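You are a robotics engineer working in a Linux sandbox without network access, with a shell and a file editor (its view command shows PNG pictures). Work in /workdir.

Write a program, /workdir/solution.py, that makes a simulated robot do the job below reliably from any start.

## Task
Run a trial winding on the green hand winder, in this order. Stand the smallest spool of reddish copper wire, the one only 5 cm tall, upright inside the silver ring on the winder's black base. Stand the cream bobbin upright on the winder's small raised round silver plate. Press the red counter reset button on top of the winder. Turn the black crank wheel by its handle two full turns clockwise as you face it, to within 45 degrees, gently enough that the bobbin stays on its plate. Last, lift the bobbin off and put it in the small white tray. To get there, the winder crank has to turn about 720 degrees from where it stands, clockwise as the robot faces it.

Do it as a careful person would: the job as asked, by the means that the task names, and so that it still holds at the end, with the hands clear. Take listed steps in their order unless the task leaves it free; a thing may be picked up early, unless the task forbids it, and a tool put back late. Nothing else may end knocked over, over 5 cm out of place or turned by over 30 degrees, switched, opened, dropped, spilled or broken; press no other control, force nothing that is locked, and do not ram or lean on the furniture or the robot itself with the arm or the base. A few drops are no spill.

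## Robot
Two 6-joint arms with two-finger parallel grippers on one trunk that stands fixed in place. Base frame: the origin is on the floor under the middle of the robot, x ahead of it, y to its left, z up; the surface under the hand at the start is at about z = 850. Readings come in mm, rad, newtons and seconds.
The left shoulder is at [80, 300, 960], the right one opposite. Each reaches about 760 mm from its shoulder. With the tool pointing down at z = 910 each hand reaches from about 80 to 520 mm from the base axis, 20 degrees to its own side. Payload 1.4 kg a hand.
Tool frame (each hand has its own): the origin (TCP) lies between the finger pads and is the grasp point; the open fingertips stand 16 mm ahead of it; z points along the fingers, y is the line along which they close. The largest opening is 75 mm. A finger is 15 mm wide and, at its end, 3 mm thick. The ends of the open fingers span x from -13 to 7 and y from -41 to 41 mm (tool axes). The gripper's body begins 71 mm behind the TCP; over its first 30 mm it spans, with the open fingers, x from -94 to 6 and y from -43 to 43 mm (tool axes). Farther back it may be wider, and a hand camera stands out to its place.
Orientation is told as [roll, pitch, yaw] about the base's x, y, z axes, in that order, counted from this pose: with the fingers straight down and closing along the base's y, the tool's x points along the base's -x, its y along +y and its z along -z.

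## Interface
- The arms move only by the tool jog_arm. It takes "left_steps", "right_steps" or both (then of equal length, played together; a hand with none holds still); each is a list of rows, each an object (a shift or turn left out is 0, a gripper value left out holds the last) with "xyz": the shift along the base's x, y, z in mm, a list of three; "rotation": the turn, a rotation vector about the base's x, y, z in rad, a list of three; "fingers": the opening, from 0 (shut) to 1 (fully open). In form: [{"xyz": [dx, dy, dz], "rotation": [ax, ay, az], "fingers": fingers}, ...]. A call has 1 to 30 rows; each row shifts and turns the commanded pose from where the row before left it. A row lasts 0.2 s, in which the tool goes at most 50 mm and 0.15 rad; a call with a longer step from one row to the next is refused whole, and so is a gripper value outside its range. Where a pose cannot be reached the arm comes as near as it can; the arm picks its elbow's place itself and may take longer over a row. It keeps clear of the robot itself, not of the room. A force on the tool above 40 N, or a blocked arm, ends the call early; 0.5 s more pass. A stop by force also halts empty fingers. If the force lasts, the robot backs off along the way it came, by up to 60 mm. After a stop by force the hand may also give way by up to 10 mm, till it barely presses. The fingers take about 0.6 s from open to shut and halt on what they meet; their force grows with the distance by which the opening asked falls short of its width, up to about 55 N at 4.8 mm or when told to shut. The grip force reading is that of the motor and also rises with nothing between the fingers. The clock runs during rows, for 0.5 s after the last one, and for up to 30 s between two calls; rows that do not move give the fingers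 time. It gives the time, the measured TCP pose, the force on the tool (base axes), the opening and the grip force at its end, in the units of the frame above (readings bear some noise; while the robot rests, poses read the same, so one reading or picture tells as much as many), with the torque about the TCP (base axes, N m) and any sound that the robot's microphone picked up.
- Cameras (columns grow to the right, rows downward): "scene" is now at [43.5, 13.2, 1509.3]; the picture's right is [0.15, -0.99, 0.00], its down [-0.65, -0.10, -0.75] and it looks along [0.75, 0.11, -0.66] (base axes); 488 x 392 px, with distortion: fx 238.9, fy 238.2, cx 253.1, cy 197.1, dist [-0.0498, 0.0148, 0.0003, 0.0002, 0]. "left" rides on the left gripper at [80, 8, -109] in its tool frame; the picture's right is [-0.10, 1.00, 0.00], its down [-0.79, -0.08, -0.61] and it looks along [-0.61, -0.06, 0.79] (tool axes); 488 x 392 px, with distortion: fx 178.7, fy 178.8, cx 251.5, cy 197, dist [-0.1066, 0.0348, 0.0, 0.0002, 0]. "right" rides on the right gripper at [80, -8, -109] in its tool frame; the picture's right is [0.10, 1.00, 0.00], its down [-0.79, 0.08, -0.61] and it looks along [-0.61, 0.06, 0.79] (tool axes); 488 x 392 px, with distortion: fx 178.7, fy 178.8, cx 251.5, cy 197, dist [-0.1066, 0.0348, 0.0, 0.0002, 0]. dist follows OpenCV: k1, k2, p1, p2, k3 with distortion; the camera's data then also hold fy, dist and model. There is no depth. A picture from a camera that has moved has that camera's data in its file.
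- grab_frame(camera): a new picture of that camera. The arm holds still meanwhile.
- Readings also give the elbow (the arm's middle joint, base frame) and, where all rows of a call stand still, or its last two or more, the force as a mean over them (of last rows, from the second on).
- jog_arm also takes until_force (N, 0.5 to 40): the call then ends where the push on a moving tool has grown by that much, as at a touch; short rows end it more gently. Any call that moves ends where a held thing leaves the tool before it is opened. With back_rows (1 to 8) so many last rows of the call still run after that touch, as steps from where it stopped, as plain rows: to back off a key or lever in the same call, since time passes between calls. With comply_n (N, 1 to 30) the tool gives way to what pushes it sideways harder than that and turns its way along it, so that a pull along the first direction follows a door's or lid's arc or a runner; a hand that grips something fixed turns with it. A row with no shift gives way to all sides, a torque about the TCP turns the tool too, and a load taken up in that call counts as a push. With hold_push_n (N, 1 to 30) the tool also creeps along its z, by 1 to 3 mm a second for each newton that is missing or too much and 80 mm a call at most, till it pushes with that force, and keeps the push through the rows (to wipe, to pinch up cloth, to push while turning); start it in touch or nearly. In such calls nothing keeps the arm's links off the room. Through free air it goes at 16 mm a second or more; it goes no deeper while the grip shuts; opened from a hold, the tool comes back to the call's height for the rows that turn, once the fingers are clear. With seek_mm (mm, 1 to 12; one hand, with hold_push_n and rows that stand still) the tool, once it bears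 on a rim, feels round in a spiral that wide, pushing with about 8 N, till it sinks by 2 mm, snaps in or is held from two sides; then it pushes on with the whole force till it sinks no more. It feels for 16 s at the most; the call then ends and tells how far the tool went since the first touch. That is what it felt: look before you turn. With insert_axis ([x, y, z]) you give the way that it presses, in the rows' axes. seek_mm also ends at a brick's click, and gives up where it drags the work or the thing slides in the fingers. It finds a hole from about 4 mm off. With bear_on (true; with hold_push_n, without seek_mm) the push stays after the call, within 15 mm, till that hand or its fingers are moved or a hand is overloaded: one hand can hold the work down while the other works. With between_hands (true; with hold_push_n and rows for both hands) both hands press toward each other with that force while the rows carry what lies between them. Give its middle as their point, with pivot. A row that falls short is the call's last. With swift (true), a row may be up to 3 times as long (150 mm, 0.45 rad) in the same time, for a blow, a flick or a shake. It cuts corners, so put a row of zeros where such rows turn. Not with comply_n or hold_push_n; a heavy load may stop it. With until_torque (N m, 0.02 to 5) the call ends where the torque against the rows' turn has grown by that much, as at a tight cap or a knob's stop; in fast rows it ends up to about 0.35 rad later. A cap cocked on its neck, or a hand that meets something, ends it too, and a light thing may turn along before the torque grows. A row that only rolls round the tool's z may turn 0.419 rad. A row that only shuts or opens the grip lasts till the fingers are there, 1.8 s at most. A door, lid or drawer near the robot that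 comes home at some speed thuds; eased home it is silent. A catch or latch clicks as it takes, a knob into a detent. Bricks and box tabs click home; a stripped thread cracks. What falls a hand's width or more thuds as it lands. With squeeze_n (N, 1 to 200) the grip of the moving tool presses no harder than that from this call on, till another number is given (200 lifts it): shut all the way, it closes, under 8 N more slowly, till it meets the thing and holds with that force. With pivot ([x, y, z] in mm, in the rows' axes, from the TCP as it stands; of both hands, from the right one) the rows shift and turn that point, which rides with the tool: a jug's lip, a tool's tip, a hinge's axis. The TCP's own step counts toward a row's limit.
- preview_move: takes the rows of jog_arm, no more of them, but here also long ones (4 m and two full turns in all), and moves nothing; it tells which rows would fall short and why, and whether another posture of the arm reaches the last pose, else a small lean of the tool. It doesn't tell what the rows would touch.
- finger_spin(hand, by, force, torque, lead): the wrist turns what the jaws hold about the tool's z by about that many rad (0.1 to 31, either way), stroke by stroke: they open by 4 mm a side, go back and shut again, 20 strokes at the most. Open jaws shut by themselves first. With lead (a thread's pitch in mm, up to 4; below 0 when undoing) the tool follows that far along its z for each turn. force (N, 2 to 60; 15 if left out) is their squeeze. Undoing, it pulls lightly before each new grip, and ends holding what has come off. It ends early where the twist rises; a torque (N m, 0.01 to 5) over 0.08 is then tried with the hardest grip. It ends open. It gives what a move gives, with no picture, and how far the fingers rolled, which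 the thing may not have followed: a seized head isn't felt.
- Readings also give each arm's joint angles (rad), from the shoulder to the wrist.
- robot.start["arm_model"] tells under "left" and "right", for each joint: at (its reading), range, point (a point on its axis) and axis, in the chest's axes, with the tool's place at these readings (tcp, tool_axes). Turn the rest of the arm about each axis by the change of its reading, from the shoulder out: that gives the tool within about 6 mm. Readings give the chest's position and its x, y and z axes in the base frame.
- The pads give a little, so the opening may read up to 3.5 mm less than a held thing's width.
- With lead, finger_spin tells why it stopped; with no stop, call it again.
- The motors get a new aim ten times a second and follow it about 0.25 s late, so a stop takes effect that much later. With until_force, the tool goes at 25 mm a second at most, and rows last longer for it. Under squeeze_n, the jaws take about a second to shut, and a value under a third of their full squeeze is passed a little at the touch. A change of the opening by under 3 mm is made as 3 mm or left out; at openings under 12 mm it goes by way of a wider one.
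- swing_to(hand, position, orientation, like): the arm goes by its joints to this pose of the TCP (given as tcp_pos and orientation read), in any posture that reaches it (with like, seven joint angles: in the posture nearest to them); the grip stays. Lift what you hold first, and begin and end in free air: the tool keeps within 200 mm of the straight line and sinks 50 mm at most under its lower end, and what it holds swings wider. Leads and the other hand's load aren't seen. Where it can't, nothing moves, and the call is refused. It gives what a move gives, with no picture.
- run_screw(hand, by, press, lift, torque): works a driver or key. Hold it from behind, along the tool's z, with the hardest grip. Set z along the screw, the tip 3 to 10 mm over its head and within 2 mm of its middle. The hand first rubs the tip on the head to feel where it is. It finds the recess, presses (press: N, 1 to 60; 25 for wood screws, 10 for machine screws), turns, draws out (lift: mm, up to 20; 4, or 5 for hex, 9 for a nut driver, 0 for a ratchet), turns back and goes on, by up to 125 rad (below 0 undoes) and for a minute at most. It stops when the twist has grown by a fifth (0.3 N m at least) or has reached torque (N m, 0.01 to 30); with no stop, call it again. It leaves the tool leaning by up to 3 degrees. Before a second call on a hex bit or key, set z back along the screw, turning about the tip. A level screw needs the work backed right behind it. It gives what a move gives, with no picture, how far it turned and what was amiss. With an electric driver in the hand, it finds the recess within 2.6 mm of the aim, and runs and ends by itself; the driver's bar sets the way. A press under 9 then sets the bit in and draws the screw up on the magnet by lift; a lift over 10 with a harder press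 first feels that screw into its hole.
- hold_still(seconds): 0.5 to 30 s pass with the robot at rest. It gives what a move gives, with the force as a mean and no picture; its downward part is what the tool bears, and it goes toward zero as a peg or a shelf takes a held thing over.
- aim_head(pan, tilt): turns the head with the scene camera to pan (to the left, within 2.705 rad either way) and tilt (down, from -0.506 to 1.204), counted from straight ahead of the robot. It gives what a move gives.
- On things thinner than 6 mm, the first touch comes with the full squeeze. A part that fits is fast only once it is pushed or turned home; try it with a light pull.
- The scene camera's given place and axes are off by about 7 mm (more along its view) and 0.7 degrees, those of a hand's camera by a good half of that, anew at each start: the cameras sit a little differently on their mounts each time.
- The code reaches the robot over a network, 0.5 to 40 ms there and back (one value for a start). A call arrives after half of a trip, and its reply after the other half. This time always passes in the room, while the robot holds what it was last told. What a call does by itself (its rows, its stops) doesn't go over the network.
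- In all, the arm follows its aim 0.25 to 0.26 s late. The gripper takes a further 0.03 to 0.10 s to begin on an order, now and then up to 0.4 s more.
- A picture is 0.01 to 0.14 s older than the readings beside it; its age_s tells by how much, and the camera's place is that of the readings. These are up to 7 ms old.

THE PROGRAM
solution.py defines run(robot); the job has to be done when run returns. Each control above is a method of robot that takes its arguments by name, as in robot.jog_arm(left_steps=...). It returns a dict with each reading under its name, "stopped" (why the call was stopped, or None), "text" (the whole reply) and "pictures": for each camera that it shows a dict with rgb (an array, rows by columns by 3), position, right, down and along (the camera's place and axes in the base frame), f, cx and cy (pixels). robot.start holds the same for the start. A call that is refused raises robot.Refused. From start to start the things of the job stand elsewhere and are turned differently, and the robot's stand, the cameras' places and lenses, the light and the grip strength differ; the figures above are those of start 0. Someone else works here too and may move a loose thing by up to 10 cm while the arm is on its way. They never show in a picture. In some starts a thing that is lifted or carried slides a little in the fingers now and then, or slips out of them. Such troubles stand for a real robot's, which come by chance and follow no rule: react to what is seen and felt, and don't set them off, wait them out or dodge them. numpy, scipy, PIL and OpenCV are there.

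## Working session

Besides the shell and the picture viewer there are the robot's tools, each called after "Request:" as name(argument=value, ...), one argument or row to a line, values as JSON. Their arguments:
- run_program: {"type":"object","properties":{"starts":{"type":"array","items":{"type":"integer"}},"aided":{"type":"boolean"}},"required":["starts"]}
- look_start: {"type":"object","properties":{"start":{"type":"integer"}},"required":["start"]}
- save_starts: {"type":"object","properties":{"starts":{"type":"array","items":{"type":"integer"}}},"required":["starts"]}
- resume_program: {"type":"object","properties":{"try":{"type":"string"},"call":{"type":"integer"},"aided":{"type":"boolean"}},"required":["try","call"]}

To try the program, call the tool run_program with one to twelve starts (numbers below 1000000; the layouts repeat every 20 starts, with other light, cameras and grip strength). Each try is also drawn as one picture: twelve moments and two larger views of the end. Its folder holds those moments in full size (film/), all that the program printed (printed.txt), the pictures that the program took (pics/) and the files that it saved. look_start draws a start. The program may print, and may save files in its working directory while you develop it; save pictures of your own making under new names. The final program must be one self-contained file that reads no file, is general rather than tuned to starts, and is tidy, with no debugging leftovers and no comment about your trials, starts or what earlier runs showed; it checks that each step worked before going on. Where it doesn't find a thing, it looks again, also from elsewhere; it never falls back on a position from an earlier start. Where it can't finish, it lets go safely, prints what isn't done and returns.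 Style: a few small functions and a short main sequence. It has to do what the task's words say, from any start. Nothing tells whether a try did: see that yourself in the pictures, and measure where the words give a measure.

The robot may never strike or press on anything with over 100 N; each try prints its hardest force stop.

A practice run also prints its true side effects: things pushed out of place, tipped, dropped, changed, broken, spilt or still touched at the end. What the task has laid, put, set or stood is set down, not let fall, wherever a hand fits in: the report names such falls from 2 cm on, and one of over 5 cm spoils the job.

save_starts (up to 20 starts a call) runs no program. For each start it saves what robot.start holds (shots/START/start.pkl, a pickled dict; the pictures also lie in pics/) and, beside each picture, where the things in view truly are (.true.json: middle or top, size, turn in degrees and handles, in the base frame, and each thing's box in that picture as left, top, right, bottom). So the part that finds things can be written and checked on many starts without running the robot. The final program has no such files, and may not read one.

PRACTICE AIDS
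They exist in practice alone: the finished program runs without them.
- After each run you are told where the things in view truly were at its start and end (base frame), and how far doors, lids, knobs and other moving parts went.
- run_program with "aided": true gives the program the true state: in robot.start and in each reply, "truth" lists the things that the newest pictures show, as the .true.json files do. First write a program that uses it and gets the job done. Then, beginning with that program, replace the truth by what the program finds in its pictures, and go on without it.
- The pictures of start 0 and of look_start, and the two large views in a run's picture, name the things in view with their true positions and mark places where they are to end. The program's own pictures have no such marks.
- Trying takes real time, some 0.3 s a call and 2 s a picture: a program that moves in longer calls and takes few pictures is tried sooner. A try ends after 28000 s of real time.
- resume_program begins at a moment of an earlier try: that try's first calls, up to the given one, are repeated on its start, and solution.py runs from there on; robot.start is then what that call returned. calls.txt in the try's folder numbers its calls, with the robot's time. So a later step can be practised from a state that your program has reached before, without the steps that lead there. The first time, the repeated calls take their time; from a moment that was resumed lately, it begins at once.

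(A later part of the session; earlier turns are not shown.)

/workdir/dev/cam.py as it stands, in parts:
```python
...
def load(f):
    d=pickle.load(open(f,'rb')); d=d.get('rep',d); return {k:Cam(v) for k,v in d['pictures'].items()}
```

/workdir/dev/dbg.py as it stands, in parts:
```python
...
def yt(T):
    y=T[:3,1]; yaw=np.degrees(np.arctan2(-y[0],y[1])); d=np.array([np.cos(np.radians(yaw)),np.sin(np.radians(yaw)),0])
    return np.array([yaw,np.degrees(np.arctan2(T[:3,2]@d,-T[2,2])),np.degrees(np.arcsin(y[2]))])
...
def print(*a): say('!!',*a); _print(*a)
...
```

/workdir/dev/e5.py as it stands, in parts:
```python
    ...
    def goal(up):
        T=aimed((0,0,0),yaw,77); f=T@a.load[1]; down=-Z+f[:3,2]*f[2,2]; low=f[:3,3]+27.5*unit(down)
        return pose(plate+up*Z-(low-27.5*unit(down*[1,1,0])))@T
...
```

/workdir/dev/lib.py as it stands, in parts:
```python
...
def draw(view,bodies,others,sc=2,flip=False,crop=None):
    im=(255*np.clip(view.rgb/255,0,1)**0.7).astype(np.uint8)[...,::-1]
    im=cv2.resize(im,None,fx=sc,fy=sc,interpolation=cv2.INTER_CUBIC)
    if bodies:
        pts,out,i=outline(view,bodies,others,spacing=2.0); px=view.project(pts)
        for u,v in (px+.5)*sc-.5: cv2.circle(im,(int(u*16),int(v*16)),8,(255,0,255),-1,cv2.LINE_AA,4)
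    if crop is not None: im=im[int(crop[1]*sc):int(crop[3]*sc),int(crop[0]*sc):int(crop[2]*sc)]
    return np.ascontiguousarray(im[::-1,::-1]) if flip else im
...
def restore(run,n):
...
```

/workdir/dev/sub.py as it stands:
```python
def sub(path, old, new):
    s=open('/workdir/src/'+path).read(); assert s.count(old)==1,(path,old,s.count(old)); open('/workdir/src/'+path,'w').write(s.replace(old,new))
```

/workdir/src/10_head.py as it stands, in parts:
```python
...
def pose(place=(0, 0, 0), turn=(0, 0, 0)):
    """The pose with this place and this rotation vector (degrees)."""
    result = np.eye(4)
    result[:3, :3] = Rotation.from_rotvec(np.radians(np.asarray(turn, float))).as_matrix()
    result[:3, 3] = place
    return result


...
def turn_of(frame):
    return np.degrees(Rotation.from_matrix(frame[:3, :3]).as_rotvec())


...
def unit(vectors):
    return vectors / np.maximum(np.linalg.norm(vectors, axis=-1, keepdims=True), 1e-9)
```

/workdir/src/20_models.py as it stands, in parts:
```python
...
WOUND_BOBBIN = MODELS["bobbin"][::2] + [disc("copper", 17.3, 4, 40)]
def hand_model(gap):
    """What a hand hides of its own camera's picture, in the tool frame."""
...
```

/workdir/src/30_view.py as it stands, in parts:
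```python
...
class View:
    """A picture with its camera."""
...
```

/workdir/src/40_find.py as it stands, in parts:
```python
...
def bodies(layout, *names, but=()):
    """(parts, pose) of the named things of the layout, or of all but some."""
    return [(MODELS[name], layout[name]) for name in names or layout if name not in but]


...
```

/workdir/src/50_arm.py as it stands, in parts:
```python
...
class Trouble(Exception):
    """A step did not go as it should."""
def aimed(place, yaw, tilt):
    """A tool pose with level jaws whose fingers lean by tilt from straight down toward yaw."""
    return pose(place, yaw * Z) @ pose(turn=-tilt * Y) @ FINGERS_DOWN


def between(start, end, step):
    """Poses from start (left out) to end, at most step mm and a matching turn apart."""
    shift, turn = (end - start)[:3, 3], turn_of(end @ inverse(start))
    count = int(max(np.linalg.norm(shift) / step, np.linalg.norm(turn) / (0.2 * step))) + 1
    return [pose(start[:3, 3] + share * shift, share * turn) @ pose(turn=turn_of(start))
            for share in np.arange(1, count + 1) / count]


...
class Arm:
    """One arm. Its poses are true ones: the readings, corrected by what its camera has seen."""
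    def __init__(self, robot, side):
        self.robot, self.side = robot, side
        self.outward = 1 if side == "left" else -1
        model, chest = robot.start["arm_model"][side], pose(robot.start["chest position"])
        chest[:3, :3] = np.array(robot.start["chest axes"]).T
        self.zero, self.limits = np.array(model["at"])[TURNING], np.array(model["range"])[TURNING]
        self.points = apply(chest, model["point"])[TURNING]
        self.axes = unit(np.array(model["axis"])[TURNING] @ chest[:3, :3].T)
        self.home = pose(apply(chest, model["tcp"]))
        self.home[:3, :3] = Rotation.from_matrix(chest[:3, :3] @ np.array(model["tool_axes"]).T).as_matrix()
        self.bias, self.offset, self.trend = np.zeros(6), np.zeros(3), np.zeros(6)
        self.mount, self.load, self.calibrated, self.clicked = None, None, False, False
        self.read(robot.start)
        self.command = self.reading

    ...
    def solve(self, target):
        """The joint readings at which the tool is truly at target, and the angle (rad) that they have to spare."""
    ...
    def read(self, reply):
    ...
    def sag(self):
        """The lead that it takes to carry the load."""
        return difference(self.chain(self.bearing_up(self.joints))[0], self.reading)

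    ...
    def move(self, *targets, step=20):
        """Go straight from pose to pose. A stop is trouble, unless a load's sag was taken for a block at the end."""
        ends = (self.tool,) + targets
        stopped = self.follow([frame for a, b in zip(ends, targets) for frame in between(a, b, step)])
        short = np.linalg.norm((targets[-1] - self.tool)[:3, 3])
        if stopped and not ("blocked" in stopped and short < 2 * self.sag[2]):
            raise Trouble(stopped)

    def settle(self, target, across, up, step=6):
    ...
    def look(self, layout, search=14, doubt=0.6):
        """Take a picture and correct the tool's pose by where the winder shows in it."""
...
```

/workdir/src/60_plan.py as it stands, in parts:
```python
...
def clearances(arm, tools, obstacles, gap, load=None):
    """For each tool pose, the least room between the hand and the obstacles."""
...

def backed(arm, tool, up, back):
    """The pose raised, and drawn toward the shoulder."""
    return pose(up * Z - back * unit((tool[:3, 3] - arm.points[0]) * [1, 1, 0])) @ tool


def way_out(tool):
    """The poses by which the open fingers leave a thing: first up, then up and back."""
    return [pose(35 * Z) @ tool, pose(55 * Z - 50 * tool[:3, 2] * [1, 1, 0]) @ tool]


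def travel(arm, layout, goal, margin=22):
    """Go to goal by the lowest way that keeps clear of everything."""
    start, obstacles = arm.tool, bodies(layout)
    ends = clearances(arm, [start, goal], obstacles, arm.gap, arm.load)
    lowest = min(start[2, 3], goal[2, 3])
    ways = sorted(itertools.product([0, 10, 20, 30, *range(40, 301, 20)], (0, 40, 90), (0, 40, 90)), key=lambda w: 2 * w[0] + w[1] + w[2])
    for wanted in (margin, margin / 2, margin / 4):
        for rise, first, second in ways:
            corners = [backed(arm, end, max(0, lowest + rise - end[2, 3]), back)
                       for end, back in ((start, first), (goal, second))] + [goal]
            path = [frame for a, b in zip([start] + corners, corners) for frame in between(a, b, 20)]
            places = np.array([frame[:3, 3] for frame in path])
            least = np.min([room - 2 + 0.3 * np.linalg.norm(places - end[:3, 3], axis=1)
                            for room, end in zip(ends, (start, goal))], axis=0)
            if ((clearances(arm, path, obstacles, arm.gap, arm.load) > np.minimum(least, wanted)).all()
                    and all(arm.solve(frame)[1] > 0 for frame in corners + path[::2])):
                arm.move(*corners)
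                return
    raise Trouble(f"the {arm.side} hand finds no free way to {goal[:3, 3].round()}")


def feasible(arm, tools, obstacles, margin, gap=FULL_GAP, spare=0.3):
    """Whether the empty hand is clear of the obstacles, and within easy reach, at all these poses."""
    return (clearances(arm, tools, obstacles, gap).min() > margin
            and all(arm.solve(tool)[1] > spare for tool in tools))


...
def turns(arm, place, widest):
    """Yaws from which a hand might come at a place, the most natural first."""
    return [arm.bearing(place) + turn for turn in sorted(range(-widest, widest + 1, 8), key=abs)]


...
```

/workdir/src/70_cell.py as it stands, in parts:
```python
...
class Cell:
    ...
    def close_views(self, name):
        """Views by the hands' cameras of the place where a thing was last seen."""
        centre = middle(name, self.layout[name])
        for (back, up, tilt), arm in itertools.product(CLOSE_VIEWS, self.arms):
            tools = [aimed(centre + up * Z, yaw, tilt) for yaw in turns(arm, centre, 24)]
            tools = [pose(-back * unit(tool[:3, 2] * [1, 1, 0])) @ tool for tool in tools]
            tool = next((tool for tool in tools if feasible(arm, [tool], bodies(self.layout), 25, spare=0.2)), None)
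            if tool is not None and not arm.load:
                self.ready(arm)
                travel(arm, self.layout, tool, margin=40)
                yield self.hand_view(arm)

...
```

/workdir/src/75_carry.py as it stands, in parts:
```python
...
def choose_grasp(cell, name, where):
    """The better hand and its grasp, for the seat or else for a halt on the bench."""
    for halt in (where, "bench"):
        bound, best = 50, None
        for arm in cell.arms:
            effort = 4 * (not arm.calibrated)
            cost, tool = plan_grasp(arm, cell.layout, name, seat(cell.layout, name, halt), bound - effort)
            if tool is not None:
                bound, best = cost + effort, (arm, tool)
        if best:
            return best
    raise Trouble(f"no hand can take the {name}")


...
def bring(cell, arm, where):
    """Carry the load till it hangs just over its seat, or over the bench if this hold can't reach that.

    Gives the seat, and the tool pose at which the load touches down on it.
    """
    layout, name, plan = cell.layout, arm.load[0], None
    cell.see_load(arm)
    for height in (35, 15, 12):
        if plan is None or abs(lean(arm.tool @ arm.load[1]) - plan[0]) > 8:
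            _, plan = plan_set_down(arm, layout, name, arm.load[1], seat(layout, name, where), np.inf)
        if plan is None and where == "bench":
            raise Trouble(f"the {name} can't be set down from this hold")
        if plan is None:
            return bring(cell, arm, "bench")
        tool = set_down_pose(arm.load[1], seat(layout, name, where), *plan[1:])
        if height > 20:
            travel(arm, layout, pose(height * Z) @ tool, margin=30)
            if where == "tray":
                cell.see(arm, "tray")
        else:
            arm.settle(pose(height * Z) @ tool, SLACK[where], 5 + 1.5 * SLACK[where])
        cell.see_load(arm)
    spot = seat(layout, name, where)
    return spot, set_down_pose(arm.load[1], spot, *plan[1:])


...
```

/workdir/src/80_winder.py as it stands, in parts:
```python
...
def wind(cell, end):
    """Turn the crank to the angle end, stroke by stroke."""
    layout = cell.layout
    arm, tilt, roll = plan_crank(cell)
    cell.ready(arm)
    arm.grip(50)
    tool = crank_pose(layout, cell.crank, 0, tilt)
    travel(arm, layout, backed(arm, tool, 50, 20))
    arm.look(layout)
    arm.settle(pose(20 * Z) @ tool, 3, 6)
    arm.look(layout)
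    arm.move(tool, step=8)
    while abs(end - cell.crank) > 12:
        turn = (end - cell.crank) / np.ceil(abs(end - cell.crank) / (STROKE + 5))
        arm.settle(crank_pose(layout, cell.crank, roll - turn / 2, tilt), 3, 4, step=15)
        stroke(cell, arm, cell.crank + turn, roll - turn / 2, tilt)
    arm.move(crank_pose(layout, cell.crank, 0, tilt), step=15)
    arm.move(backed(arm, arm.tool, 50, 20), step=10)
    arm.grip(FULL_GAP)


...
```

View /workdir/runs/027_start56/film.png

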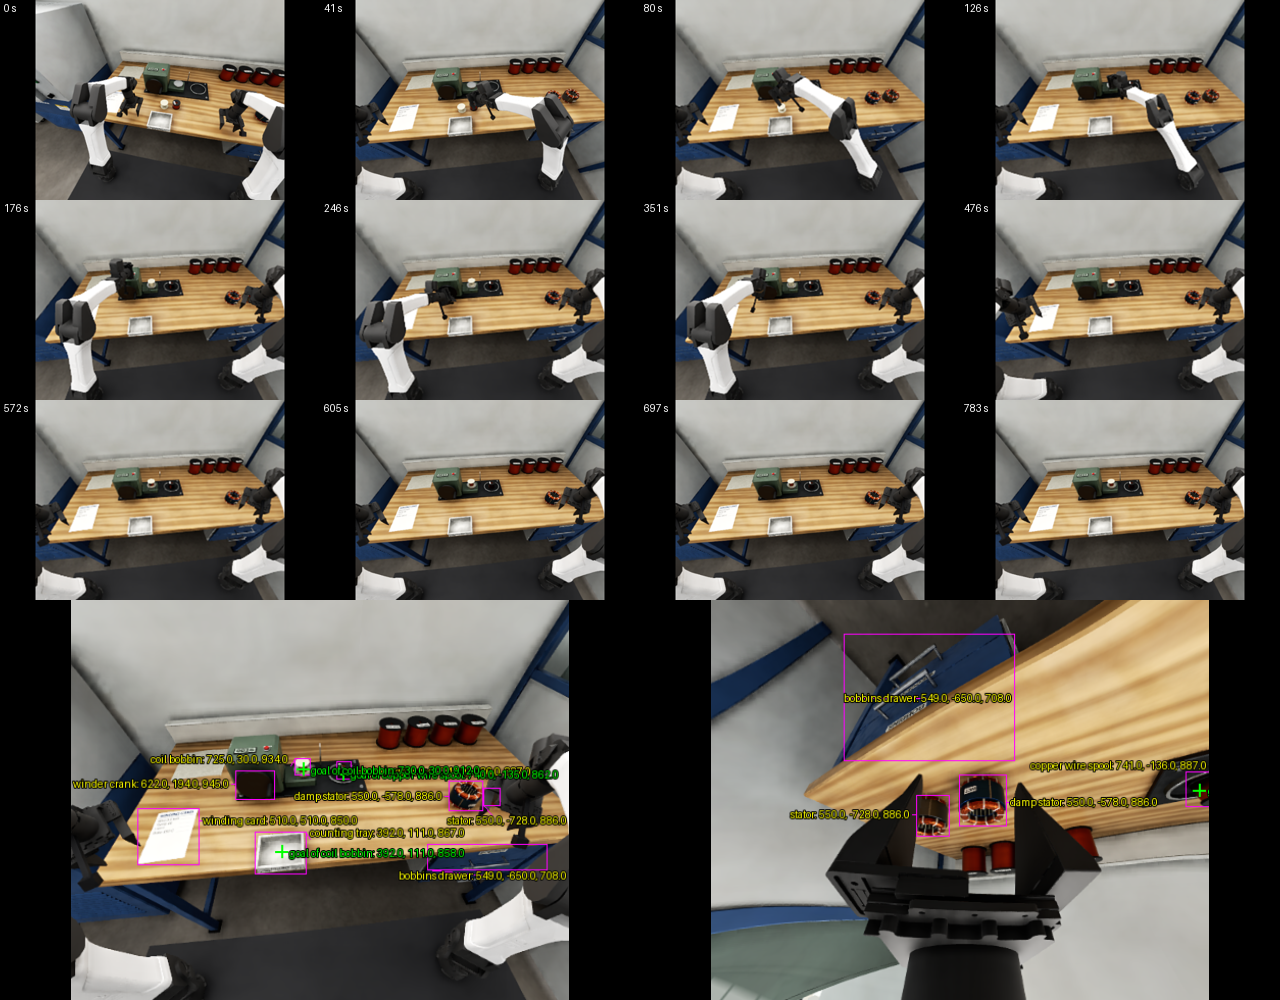

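```bash
cd /workdir; sed -n '240,245p' runs/027_start56/calls.txt | cut -c1-400; cat > dev/c1.py <<'E'
exec(open('/workdir/dev/lib.py').read())
exec(open('/workdir/dev/dbg.py').read().split('_LOG=')[0])
c=restore('027_start56',239); L=c.layout
arm,tool=choose_grasp(c,'bobbin','tray'); print(arm.side,tool[:3,3],yt(tool),arm.bias*57,arm.offset, c.crank)
def mv(self,*t,**k):
    ends=(self.tool,)+t; print([e[:3,3] for e in ends])
    for i,f in enumerate([f for a,b in zip(ends,t) for f in between(a,b,20)]):
        print(i+1,f[:3,3],yt(f),{n:round(min(clearances(self,[f],bodies(L,n),75)[0],999)) for n in('winder','handle')},self.solve(f)[0]*57.3)
Arm.move=mv
travel(arm,L,way_out(tool)[-1])
print(L['winder'][:3,3],turn_of(L['handle']))
E
python3 dev/c1.py
```

```text
240 459.6 s jog_arm
241 463.9 s jog_arm
242 466.4 s hold_still
243 469.5 s jog_arm
244 476.1 s jog_arm
245 478.0 s jog_arm
left [727.6  31.  945.6] [-5.9 79.4  0.4] [-0.1 -0.   0.   0.6 -1.1  2.6] [-2.   6.6  0.3] 0.0
[array([ 329.4,  490. , 1020.6]), array([ 296.7,  466.9, 1020.6]), array([ 641.9,   51.7, 1000.6]), array([ 678.7,   36.1, 1000.6])]
1 [ 318.5  482.3 1020.6] [35.7 19.9  0.1] {'winder': 154, 'handle': 154} [-33.8   1.   94.3  64.3  91.8  -1. ]
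2 [ 307.6  474.6 1020.6] [35.7 19.9  0.1] {'winder': 154, 'handle': 154} [-33.7  -1.9  97.1  64.3  91.8  -0.9]
3 [ 296.7  466.9 1020.6] [35.7 19.9  0.1] {'winder': 154, 'handle': 154} [-33.6  -4.7  99.8  64.5  91.9  -0.9]
4 [ 309.1  452.1 1019.9] [34.3 21.9 -0.6] {'winder': 153, 'handle': 153} [-30.1  -6.1 101.6  62.1  92.1   1.4]
5 [ 321.4  437.3 1019.2] [32.9 24.  -1.3] {'winder': 151, 'handle': 151} [-26.5  -7.3 103.2  59.5  92.5   3.7]
6 [ 333.7  422.4 1018.5] [31.5 26.  -2. ] {'winder': 150, 'handle': 150} [-22.8  -8.1 104.7  56.9  93.1   5.9]
7 [ 346.   407.6 1017.7] [30.1 28.1 -2.5] {'winder': 149, 'handle': 149} [-19.2  -8.8 106.   54.1  93.9   8. ]
8 [ 358.4  392.8 1017. ] [28.6 30.3 -3.1] {'winder': 148, 'handle': 148} [-15.6  -9.2 107.1  51.3  94.9  10. ]
9 [ 370.7  377.9 1016.3] [27.1 32.4 -3.6] {'winder': 147, 'handle': 147} [-12.1  -9.3 108.1  48.4  96.1  11.8]
10 [ 383.   363.1 1015.6] [25.6 34.5 -4. ] {'winder': 146, 'handle': 146} [ -8.7  -9.1 109.   45.4  97.4  13.5]
11 [ 395.3  348.3 1014.9] [24.1 36.7 -4.3] {'winder': 146, 'handle': 146} [ -5.5  -8.7 109.7  42.3  98.7  14.9]
12 [ 407.7  333.5 1014.2] [22.6 38.9 -4.7] {'winder': 145, 'handle': 145} [ -2.3  -8.1 110.2  39.2 100.1  16. ]
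13 [ 420.   318.6 1013.5] [21.1 41.  -4.9] {'winder': 144, 'handle': 133} [  0.7  -7.2 110.6  36.  101.6  17. ]
14 [ 432.3  303.8 1012.7] [19.5 43.2 -5.1] {'winder': 143, 'handle': 120} [  3.5  -6.1 110.9  32.7 103.   17.7]
15 [ 444.7  289.  1012. ] [18.  45.4 -5.2] {'winder': 138, 'handle': 106} [  6.1  -4.8 111.   29.3 104.4  18.1]
16 [ 457.   274.2 1011.3] [16.4 47.6 -5.3] {'winder': 130, 'handle': 93} [  8.6  -3.3 110.9  25.9 105.8  18.3]
17 [ 469.3  259.3 1010.6] [14.8 49.8 -5.3] {'winder': 123, 'handle': 80} [ 10.9  -1.6 110.7  22.4 107.1  18.3]
18 [ 481.6  244.5 1009.9] [13.3 51.9 -5.3] {'winder': 113, 'handle': 67} [ 13.    0.3 110.3  18.9 108.3  18.1]
19 [ 494.   229.7 1009.2] [11.7 54.1 -5.2] {'winder': 101, 'handle': 57} [ 15.    2.3 109.8  15.4 109.5  17.6]
20 [ 506.3  214.8 1008.4] [10.2 56.3 -5. ] {'winder': 90, 'handle': 47} [ 16.9   4.5 109.1  11.8 110.5  17. ]
21 [ 518.6  200.  1007.7] [ 8.6 58.4 -4.8] {'winder': 79, 'handle': 42} [ 18.5   6.9 108.1   8.3 111.5  16.2]
22 [ 530.9  185.2 1007. ] [ 7.1 60.6 -4.5] {'winder': 68, 'handle': 39} [ 20.1   9.4 107.    4.8 112.3  15.2]
23 [ 543.3  170.4 1006.3] [ 5.6 62.7 -4.2] {'winder': 56, 'handle': 40} [ 21.5  12.  105.7   1.3 113.   14. ]
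24 [ 555.6  155.5 1005.6] [ 4.1 64.8 -3.8] {'winder': 45, 'handle': 47} [ 22.8  14.8 104.1  -2.1 113.6  12.8]
25 [ 567.9  140.7 1004.9] [ 2.6 67.  -3.4] {'winder': 38, 'handle': 43} [ 24.   17.6 102.3  -5.4 114.   11.4]
26 [ 580.2  125.9 1004.2] [ 1.1 69.1 -2.9] {'winder': 25, 'handle': 36} [ 25.1  20.6 100.3  -8.6 114.3   9.9]
27 [ 592.6  111.1 1003.4] [-0.3 71.1 -2.3] {'winder': 12, 'handle': 32} [ 26.1  23.7  97.9 -11.6 114.5   8.3]
28 [ 604.9   96.2 1002.7] [-1.8 73.2 -1.7] {'winder': 12, 'handle': 34} [ 27.   26.9  95.3 -14.4 114.6   6.7]
29 [ 617.2   81.4 1002. ] [-3.2 75.3 -1.1] {'winder': 15, 'handle': 40} [ 27.8  30.3  92.3 -17.1 114.5   5. ]
30 [ 629.6   66.6 1001.3] [-4.6 77.3 -0.4] {'winder': 14, 'handle': 36} [ 28.6  33.7  88.9 -19.5 114.3   3.2]
31 [ 641.9   51.7 1000.6] [-5.9 79.4  0.4] {'winder': 19, 'handle': 48} [ 29.2  37.4  85.2 -21.6 114.    1.5]
32 [ 654.1   46.5 1000.6] [-5.9 79.4  0.4] {'winder': 19, 'handle': 53} [ 29.1  40.3  80.2 -19.5 113.8   1.5]
33 [ 666.4   41.3 1000.6] [-5.9 79.4  0.4] {'winder': 19, 'handle': 55} [ 28.9  43.4  74.9 -17.3 113.7   1.4]
34 [ 678.7   36.1 1000.6] [-5.9 79.4  0.4] {'winder': 21, 'handle': 58} [ 28.8  46.7  69.1 -14.8 113.5   1.4]
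[649.6 201.8 850. ] [-3.5  0.  -0.1]
```

```bash
cd /workdir; grep -h "load bobbin" runs/027_start65/log.txt | cut -c1-150 | tail -4; python3 - <<'E'
exec(open('/workdir/dev/lib.py').read())
import re
ims=[]
n65=[int(re.match(r'\[(\d+)',l)[1]) for l in open('/workdir/runs/027_start65/log.txt') if 'load bobbin' in l][-4:]
for r,n in [('027_start74',239),('027_start74',245),('027_start74',248),('027_start65',n65[0]),('027_start65',n65[1]),('027_start65',n65[3])]:
    d=pickle.load(open(f'/workdir/runs/{r}/look{n:03d}.pkl','rb')); v=View(d['pic']); v.pose=d['pose']
    ims.append(draw(v,[(WOUND_BOBBIN,d['tool']@d['load'][1])],bodies(d['layout'])+[(hand_model(d['gap']),d['tool'])],3,True,(170,105,340,235)))
cv2.imwrite('/workdir/dev/a.png',np.vstack([np.hstack(ims[:3]),np.hstack(ims[3:])]))
E
```

```text
[246 420s]    load bobbin 0.55 362 gap 54.3 top in tool [-17.1   0.5  -0.3] lean 0.3 err [0.4 0.3 0.5] tilt 1 (n246)
[252 431s]    load bobbin 0.55 362 gap 54.3 top in tool [-16.9   0.6  -0.4] lean 20.1 err [ 1.2 -1.9 -1.9] tilt 20 (n252)
[255 434s]    load bobbin 0.34 177 gap 54.3 top in tool [-16.9   0.6  -0.4] lean 21.0 err [ 1.8 -2.2 -0.3] tilt 21 (n255)
[257 436s]    load bobbin 0.33 172 gap 54.3 top in tool [-17.    0.6  -0.4] lean 21.1 err [ 1.8 -3.   0.4] tilt 21 (n257)
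```

View /workdir/dev/a.png

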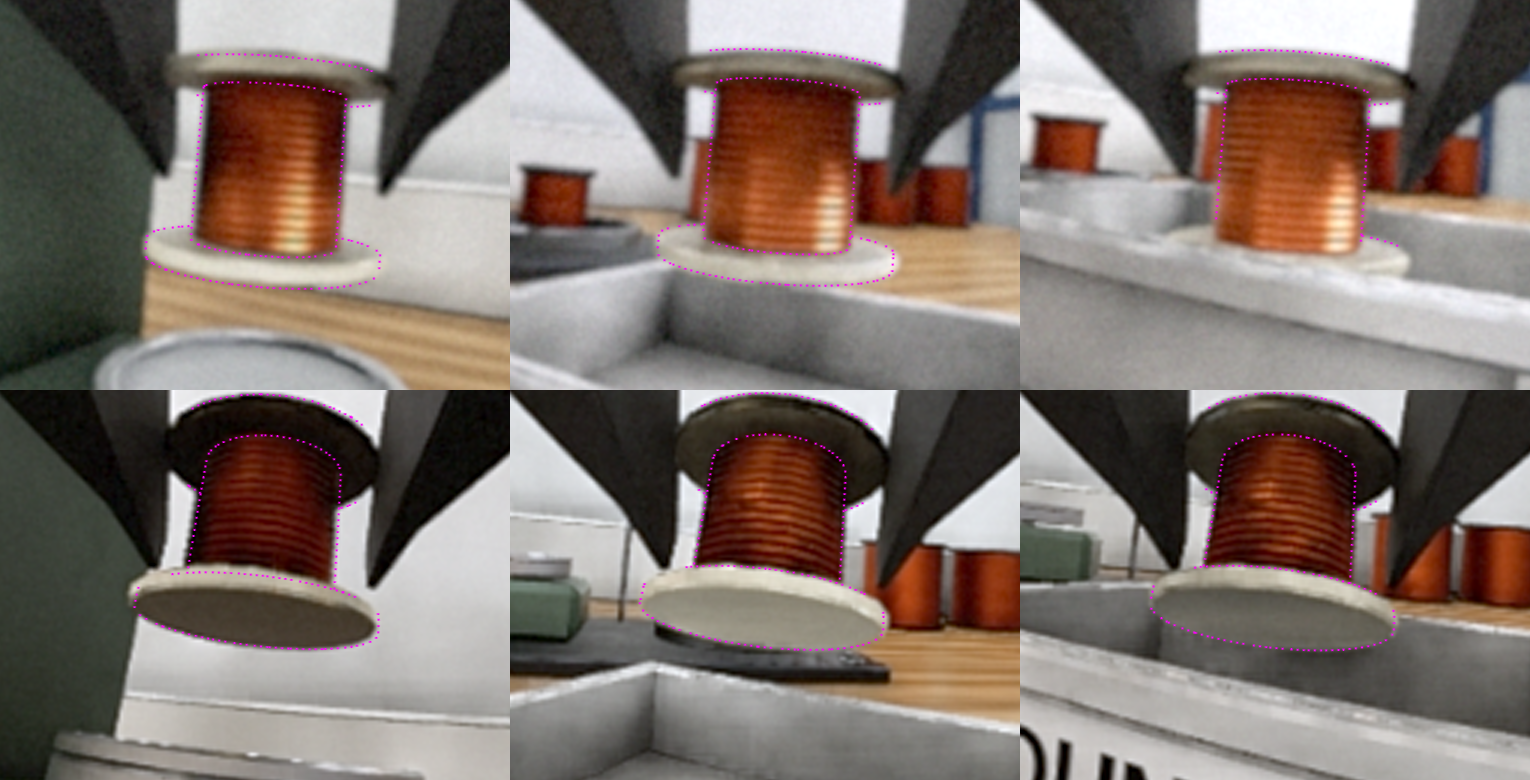

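```bash
cd /workdir; cat > dev/e1.py <<'E'
exec(open('/workdir/dev/sub.py').read())
s=open('/workdir/src/60_plan.py').read()
old=s[s.index('def travel('):s.index('def feasible(')]
sub('60_plan.py',old,'''def plan_way(arm, layout, goal, margin):
    """The corners of a short, low way to goal that keeps the margin as well as it can, and its least room."""
    start, obstacles = arm.tool, bodies(layout)
    ends = clearances(arm, [start, goal], obstacles, arm.gap, arm.load)
    lowest, bound, best = min(start[2, 3], goal[2, 3]), np.inf, None
    ways = itertools.product([0, 10, 20, 30, *range(40, 301, 20)], (0, 40, 90), (0, 40, 90, 140))
    for cost, rise, first, second in sorted((2 * rise + a + b, rise, a, b) for rise, a, b in ways):
        if cost >= bound:
            break
        corners = [backed(end, max(0, lowest + rise - end[2, 3]), back)
                   for end, back in ((start, first), (goal, second))] + [goal]
        path = [frame for a, b in zip([start] + corners, corners) for frame in between(a, b, 20)]
        places = np.array([frame[:3, 3] for frame in path])
        wanted = np.min([room - 2 + 0.3 * np.linalg.norm(places - end[:3, 3], axis=1)
                         for room, end in zip(ends, (start, goal))], axis=0)
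        room = clearances(arm, path, obstacles, arm.gap, arm.load)
        cost += np.sum(np.maximum(np.minimum(wanted, margin) - room, 0) ** 2)
        if (cost < bound and (room > np.minimum(wanted, 6)).all()
                and all(arm.solve(frame)[1] > 0 for frame in corners + path[::2])):
            bound, best = cost, corners
    if best is None:
        raise Trouble(f"the {arm.side} hand finds no free way to {goal[:3, 3].round()}")
    return best, ends[1]


def travel(arm, layout, goal, margin=30):
    """Go to goal round everything; before a narrow place, correct the hand's pose by a look."""
    corners, room = plan_way(arm, layout, goal, margin + 15 * arm.bumps)
    if room < 25 and arm.calibrated and np.linalg.norm((goal - corners[1])[:3, 3]) > 30:
        arm.move(*corners[:2])
        arm.look(layout)
        corners = corners[1:]
    arm.move(*corners)


''')
sub('60_plan.py','''def backed(arm, tool, up, back):
    """The pose raised, and drawn toward the shoulder."""
    return pose(up * Z - back * unit((tool[:3, 3] - arm.points[0]) * [1, 1, 0])) @ tool
''','''def backed(tool, up, back):
    """The pose raised, and drawn back level from where the fingers point."""
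    return pose(up * Z - back * unit(np.cross(tool[:3, 1], Z))) @ tool
''')
sub('60_plan.py','that keeps the margin as well as it can, and its least room."""','that keeps the margin as well as it can, and the room at goal."""')
sub('80_winder.py','travel(arm, layout, backed(arm, tool, 50, 20))','travel(arm, layout, backed(tool, 50, 20))')
sub('80_winder.py','backed(arm, arm.tool, 50, 20)','backed(arm.tool, 50, 20)')
sub('80_winder.py',', margin=30)',')')
sub('75_carry.py',', margin=30)',')')
sub('75_carry.py','effort = 4 * (not arm.calibrated)','effort = 4 * (not arm.calibrated) + min(5 * arm.bumps, 15)')
sub('70_cell.py','''            tools = [aimed(centre + up * Z, yaw, tilt) for yaw in turns(arm, centre, 24)]
            tools = [pose(-back * unit(tool[:3, 2] * [1, 1, 0])) @ tool for tool in tools]
''','''            tools = [backed(aimed(centre, yaw, tilt), up, back) for yaw in turns(arm, centre, 24)]
''')
sub('50_arm.py','''        self.mount, self.load, self.calibrated, self.clicked = None, None, False, False''',
'''        self.mount, self.load, self.calibrated, self.clicked, self.bumps = None, None, False, False, 0''')
sub('50_arm.py','''        if stopped and not ("blocked" in stopped and short < 2 * self.sag[2]):
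''','''        if stopped and not ("blocked" in stopped and short < 2 * self.sag[2]):
            self.bumps += "left the tool" not in stopped
''')
E
python3 dev/e1.py; python3 dev/c1.py | cut -c1-130 | tail -22
```

```text
6 [ 379.4  404.5 1016.8] [28.  31.1 -3.3] {'winder': 148, 'handle': 148} [-16.8  -4.9 103.7  49.5  94.    8.5]
7 [ 389.4  387.4 1016. ] [26.4 33.4 -3.8] {'winder': 147, 'handle': 147} [-13.3  -5.8 105.6  46.3  95.2  10.3]
8 [ 399.3  370.3 1015.2] [24.8 35.7 -4.2] {'winder': 146, 'handle': 146} [ -9.7  -6.4 107.2  43.1  96.5  12. ]
9 [ 409.3  353.2 1014.4] [23.2 38.  -4.5] {'winder': 145, 'handle': 145} [ -6.2  -6.8 108.7  39.8  97.9  13.4]
10 [ 419.3  336.1 1013.7] [21.5 40.4 -4.8] {'winder': 144, 'handle': 144} [ -2.8  -6.8 110.   36.5  99.5  14.7]
11 [ 429.3  319.  1012.9] [19.9 42.7 -5.1] {'winder': 144, 'handle': 133} [  0.5  -6.6 111.   33.1 101.1  15.8]
12 [ 439.3  301.9 1012.1] [18.2 45.1 -5.2] {'winder': 142, 'handle': 117} [  3.8  -6.  111.9  29.5 102.8  16.6]
13 [ 449.3  284.8 1011.4] [16.5 47.4 -5.3] {'winder': 138, 'handle': 102} [  6.8  -5.2 112.6  26.  104.5  17.2]
14 [ 459.3  267.7 1010.6] [14.8 49.8 -5.3] {'winder': 133, 'handle': 87} [  9.7  -4.1 113.1  22.3 106.2  17.5]
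15 [ 469.3  250.5 1009.8] [13.2 52.1 -5.3] {'winder': 125, 'handle': 72} [ 12.5  -2.7 113.4  18.5 107.9  17.6]
16 [ 479.3  233.4 1009. ] [11.5 54.4 -5.2] {'winder': 116, 'handle': 59} [ 15.1  -1.1 113.6  14.7 109.4  17.4]
17 [ 489.3  216.3 1008.3] [ 9.8 56.8 -5. ] {'winder': 107, 'handle': 48} [ 17.5   0.7 113.5  10.8 110.9  16.9]
18 [ 499.2  199.2 1007.5] [ 8.2 59.1 -4.7] {'winder': 99, 'handle': 41} [ 19.7   2.7 113.2   6.9 112.3  16.3]
19 [ 509.2  182.1 1006.7] [ 6.5 61.4 -4.4] {'winder': 90, 'handle': 39} [ 21.8   5.  112.7   3.  113.5  15.4]
20 [ 519.2  165.  1006. ] [ 4.9 63.7 -4. ] {'winder': 81, 'handle': 42} [ 23.7   7.4 111.9  -1.  114.6  14.3]
21 [ 529.2  147.9 1005.2] [ 3.3 66.  -3.6] {'winder': 72, 'handle': 48} [ 25.4  10.  110.9  -4.9 115.6  13. ]
22 [ 539.2  130.8 1004.4] [ 1.7 68.3 -3.1] {'winder': 63, 'handle': 37} [ 27.   12.8 109.7  -8.8 116.4  11.5]
23 [ 549.2  113.7 1003.7] [ 0.1 70.5 -2.5] {'winder': 55, 'handle': 33} [ 28.5  15.7 108.2 -12.7 117.    9.9]
24 [ 559.2   96.6 1002.9] [-1.4 72.7 -1.9] {'winder': 44, 'handle': 34} [ 29.9  18.7 106.4 -16.4 117.5   8.2]
25 [ 569.2   79.5 1002.1] [-3.  75.  -1.2] {'winder': 34, 'handle': 41} [ 31.1  21.9 104.3 -19.9 117.8   6.3]
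26 [ 579.2   62.4 1001.3] [-4.5 77.2 -0.4] {'winder': 41, 'handle': 48} [ 32.2  25.3 101.8 -23.2 117.9   4.4]
27 [ 589.2   45.3 1000.6] [-5.9 79.4  0.4] {'winder': 50, 'handle': 53} [ 33.2  28.7  99.  -26.4 117.9   2.4]Traceback (most recent call last):
  File "/workdir/dev/c1.py", line 10, in <module>
    travel(arm,L,way_out(tool)[-1])
    ~~~~~~^^^^^^^^^^^^^^^^^^^^^^^^^
  File "/workdir/src/60_plan.py", line 70, in travel
    arm.look(layout)
    ~~~~~~~~^^^^^^^^
  File "/workdir/src/50_arm.py", line 214, in look
    view = self.picture()
  File "/workdir/src/50_arm.py", line 205, in picture
    self.read(self.robot.hold_still(seconds=0.5))
              ^^^^^^^^^^^^^^^^^^^^^
AttributeError: 'R' object has no attribute 'hold_still'
```

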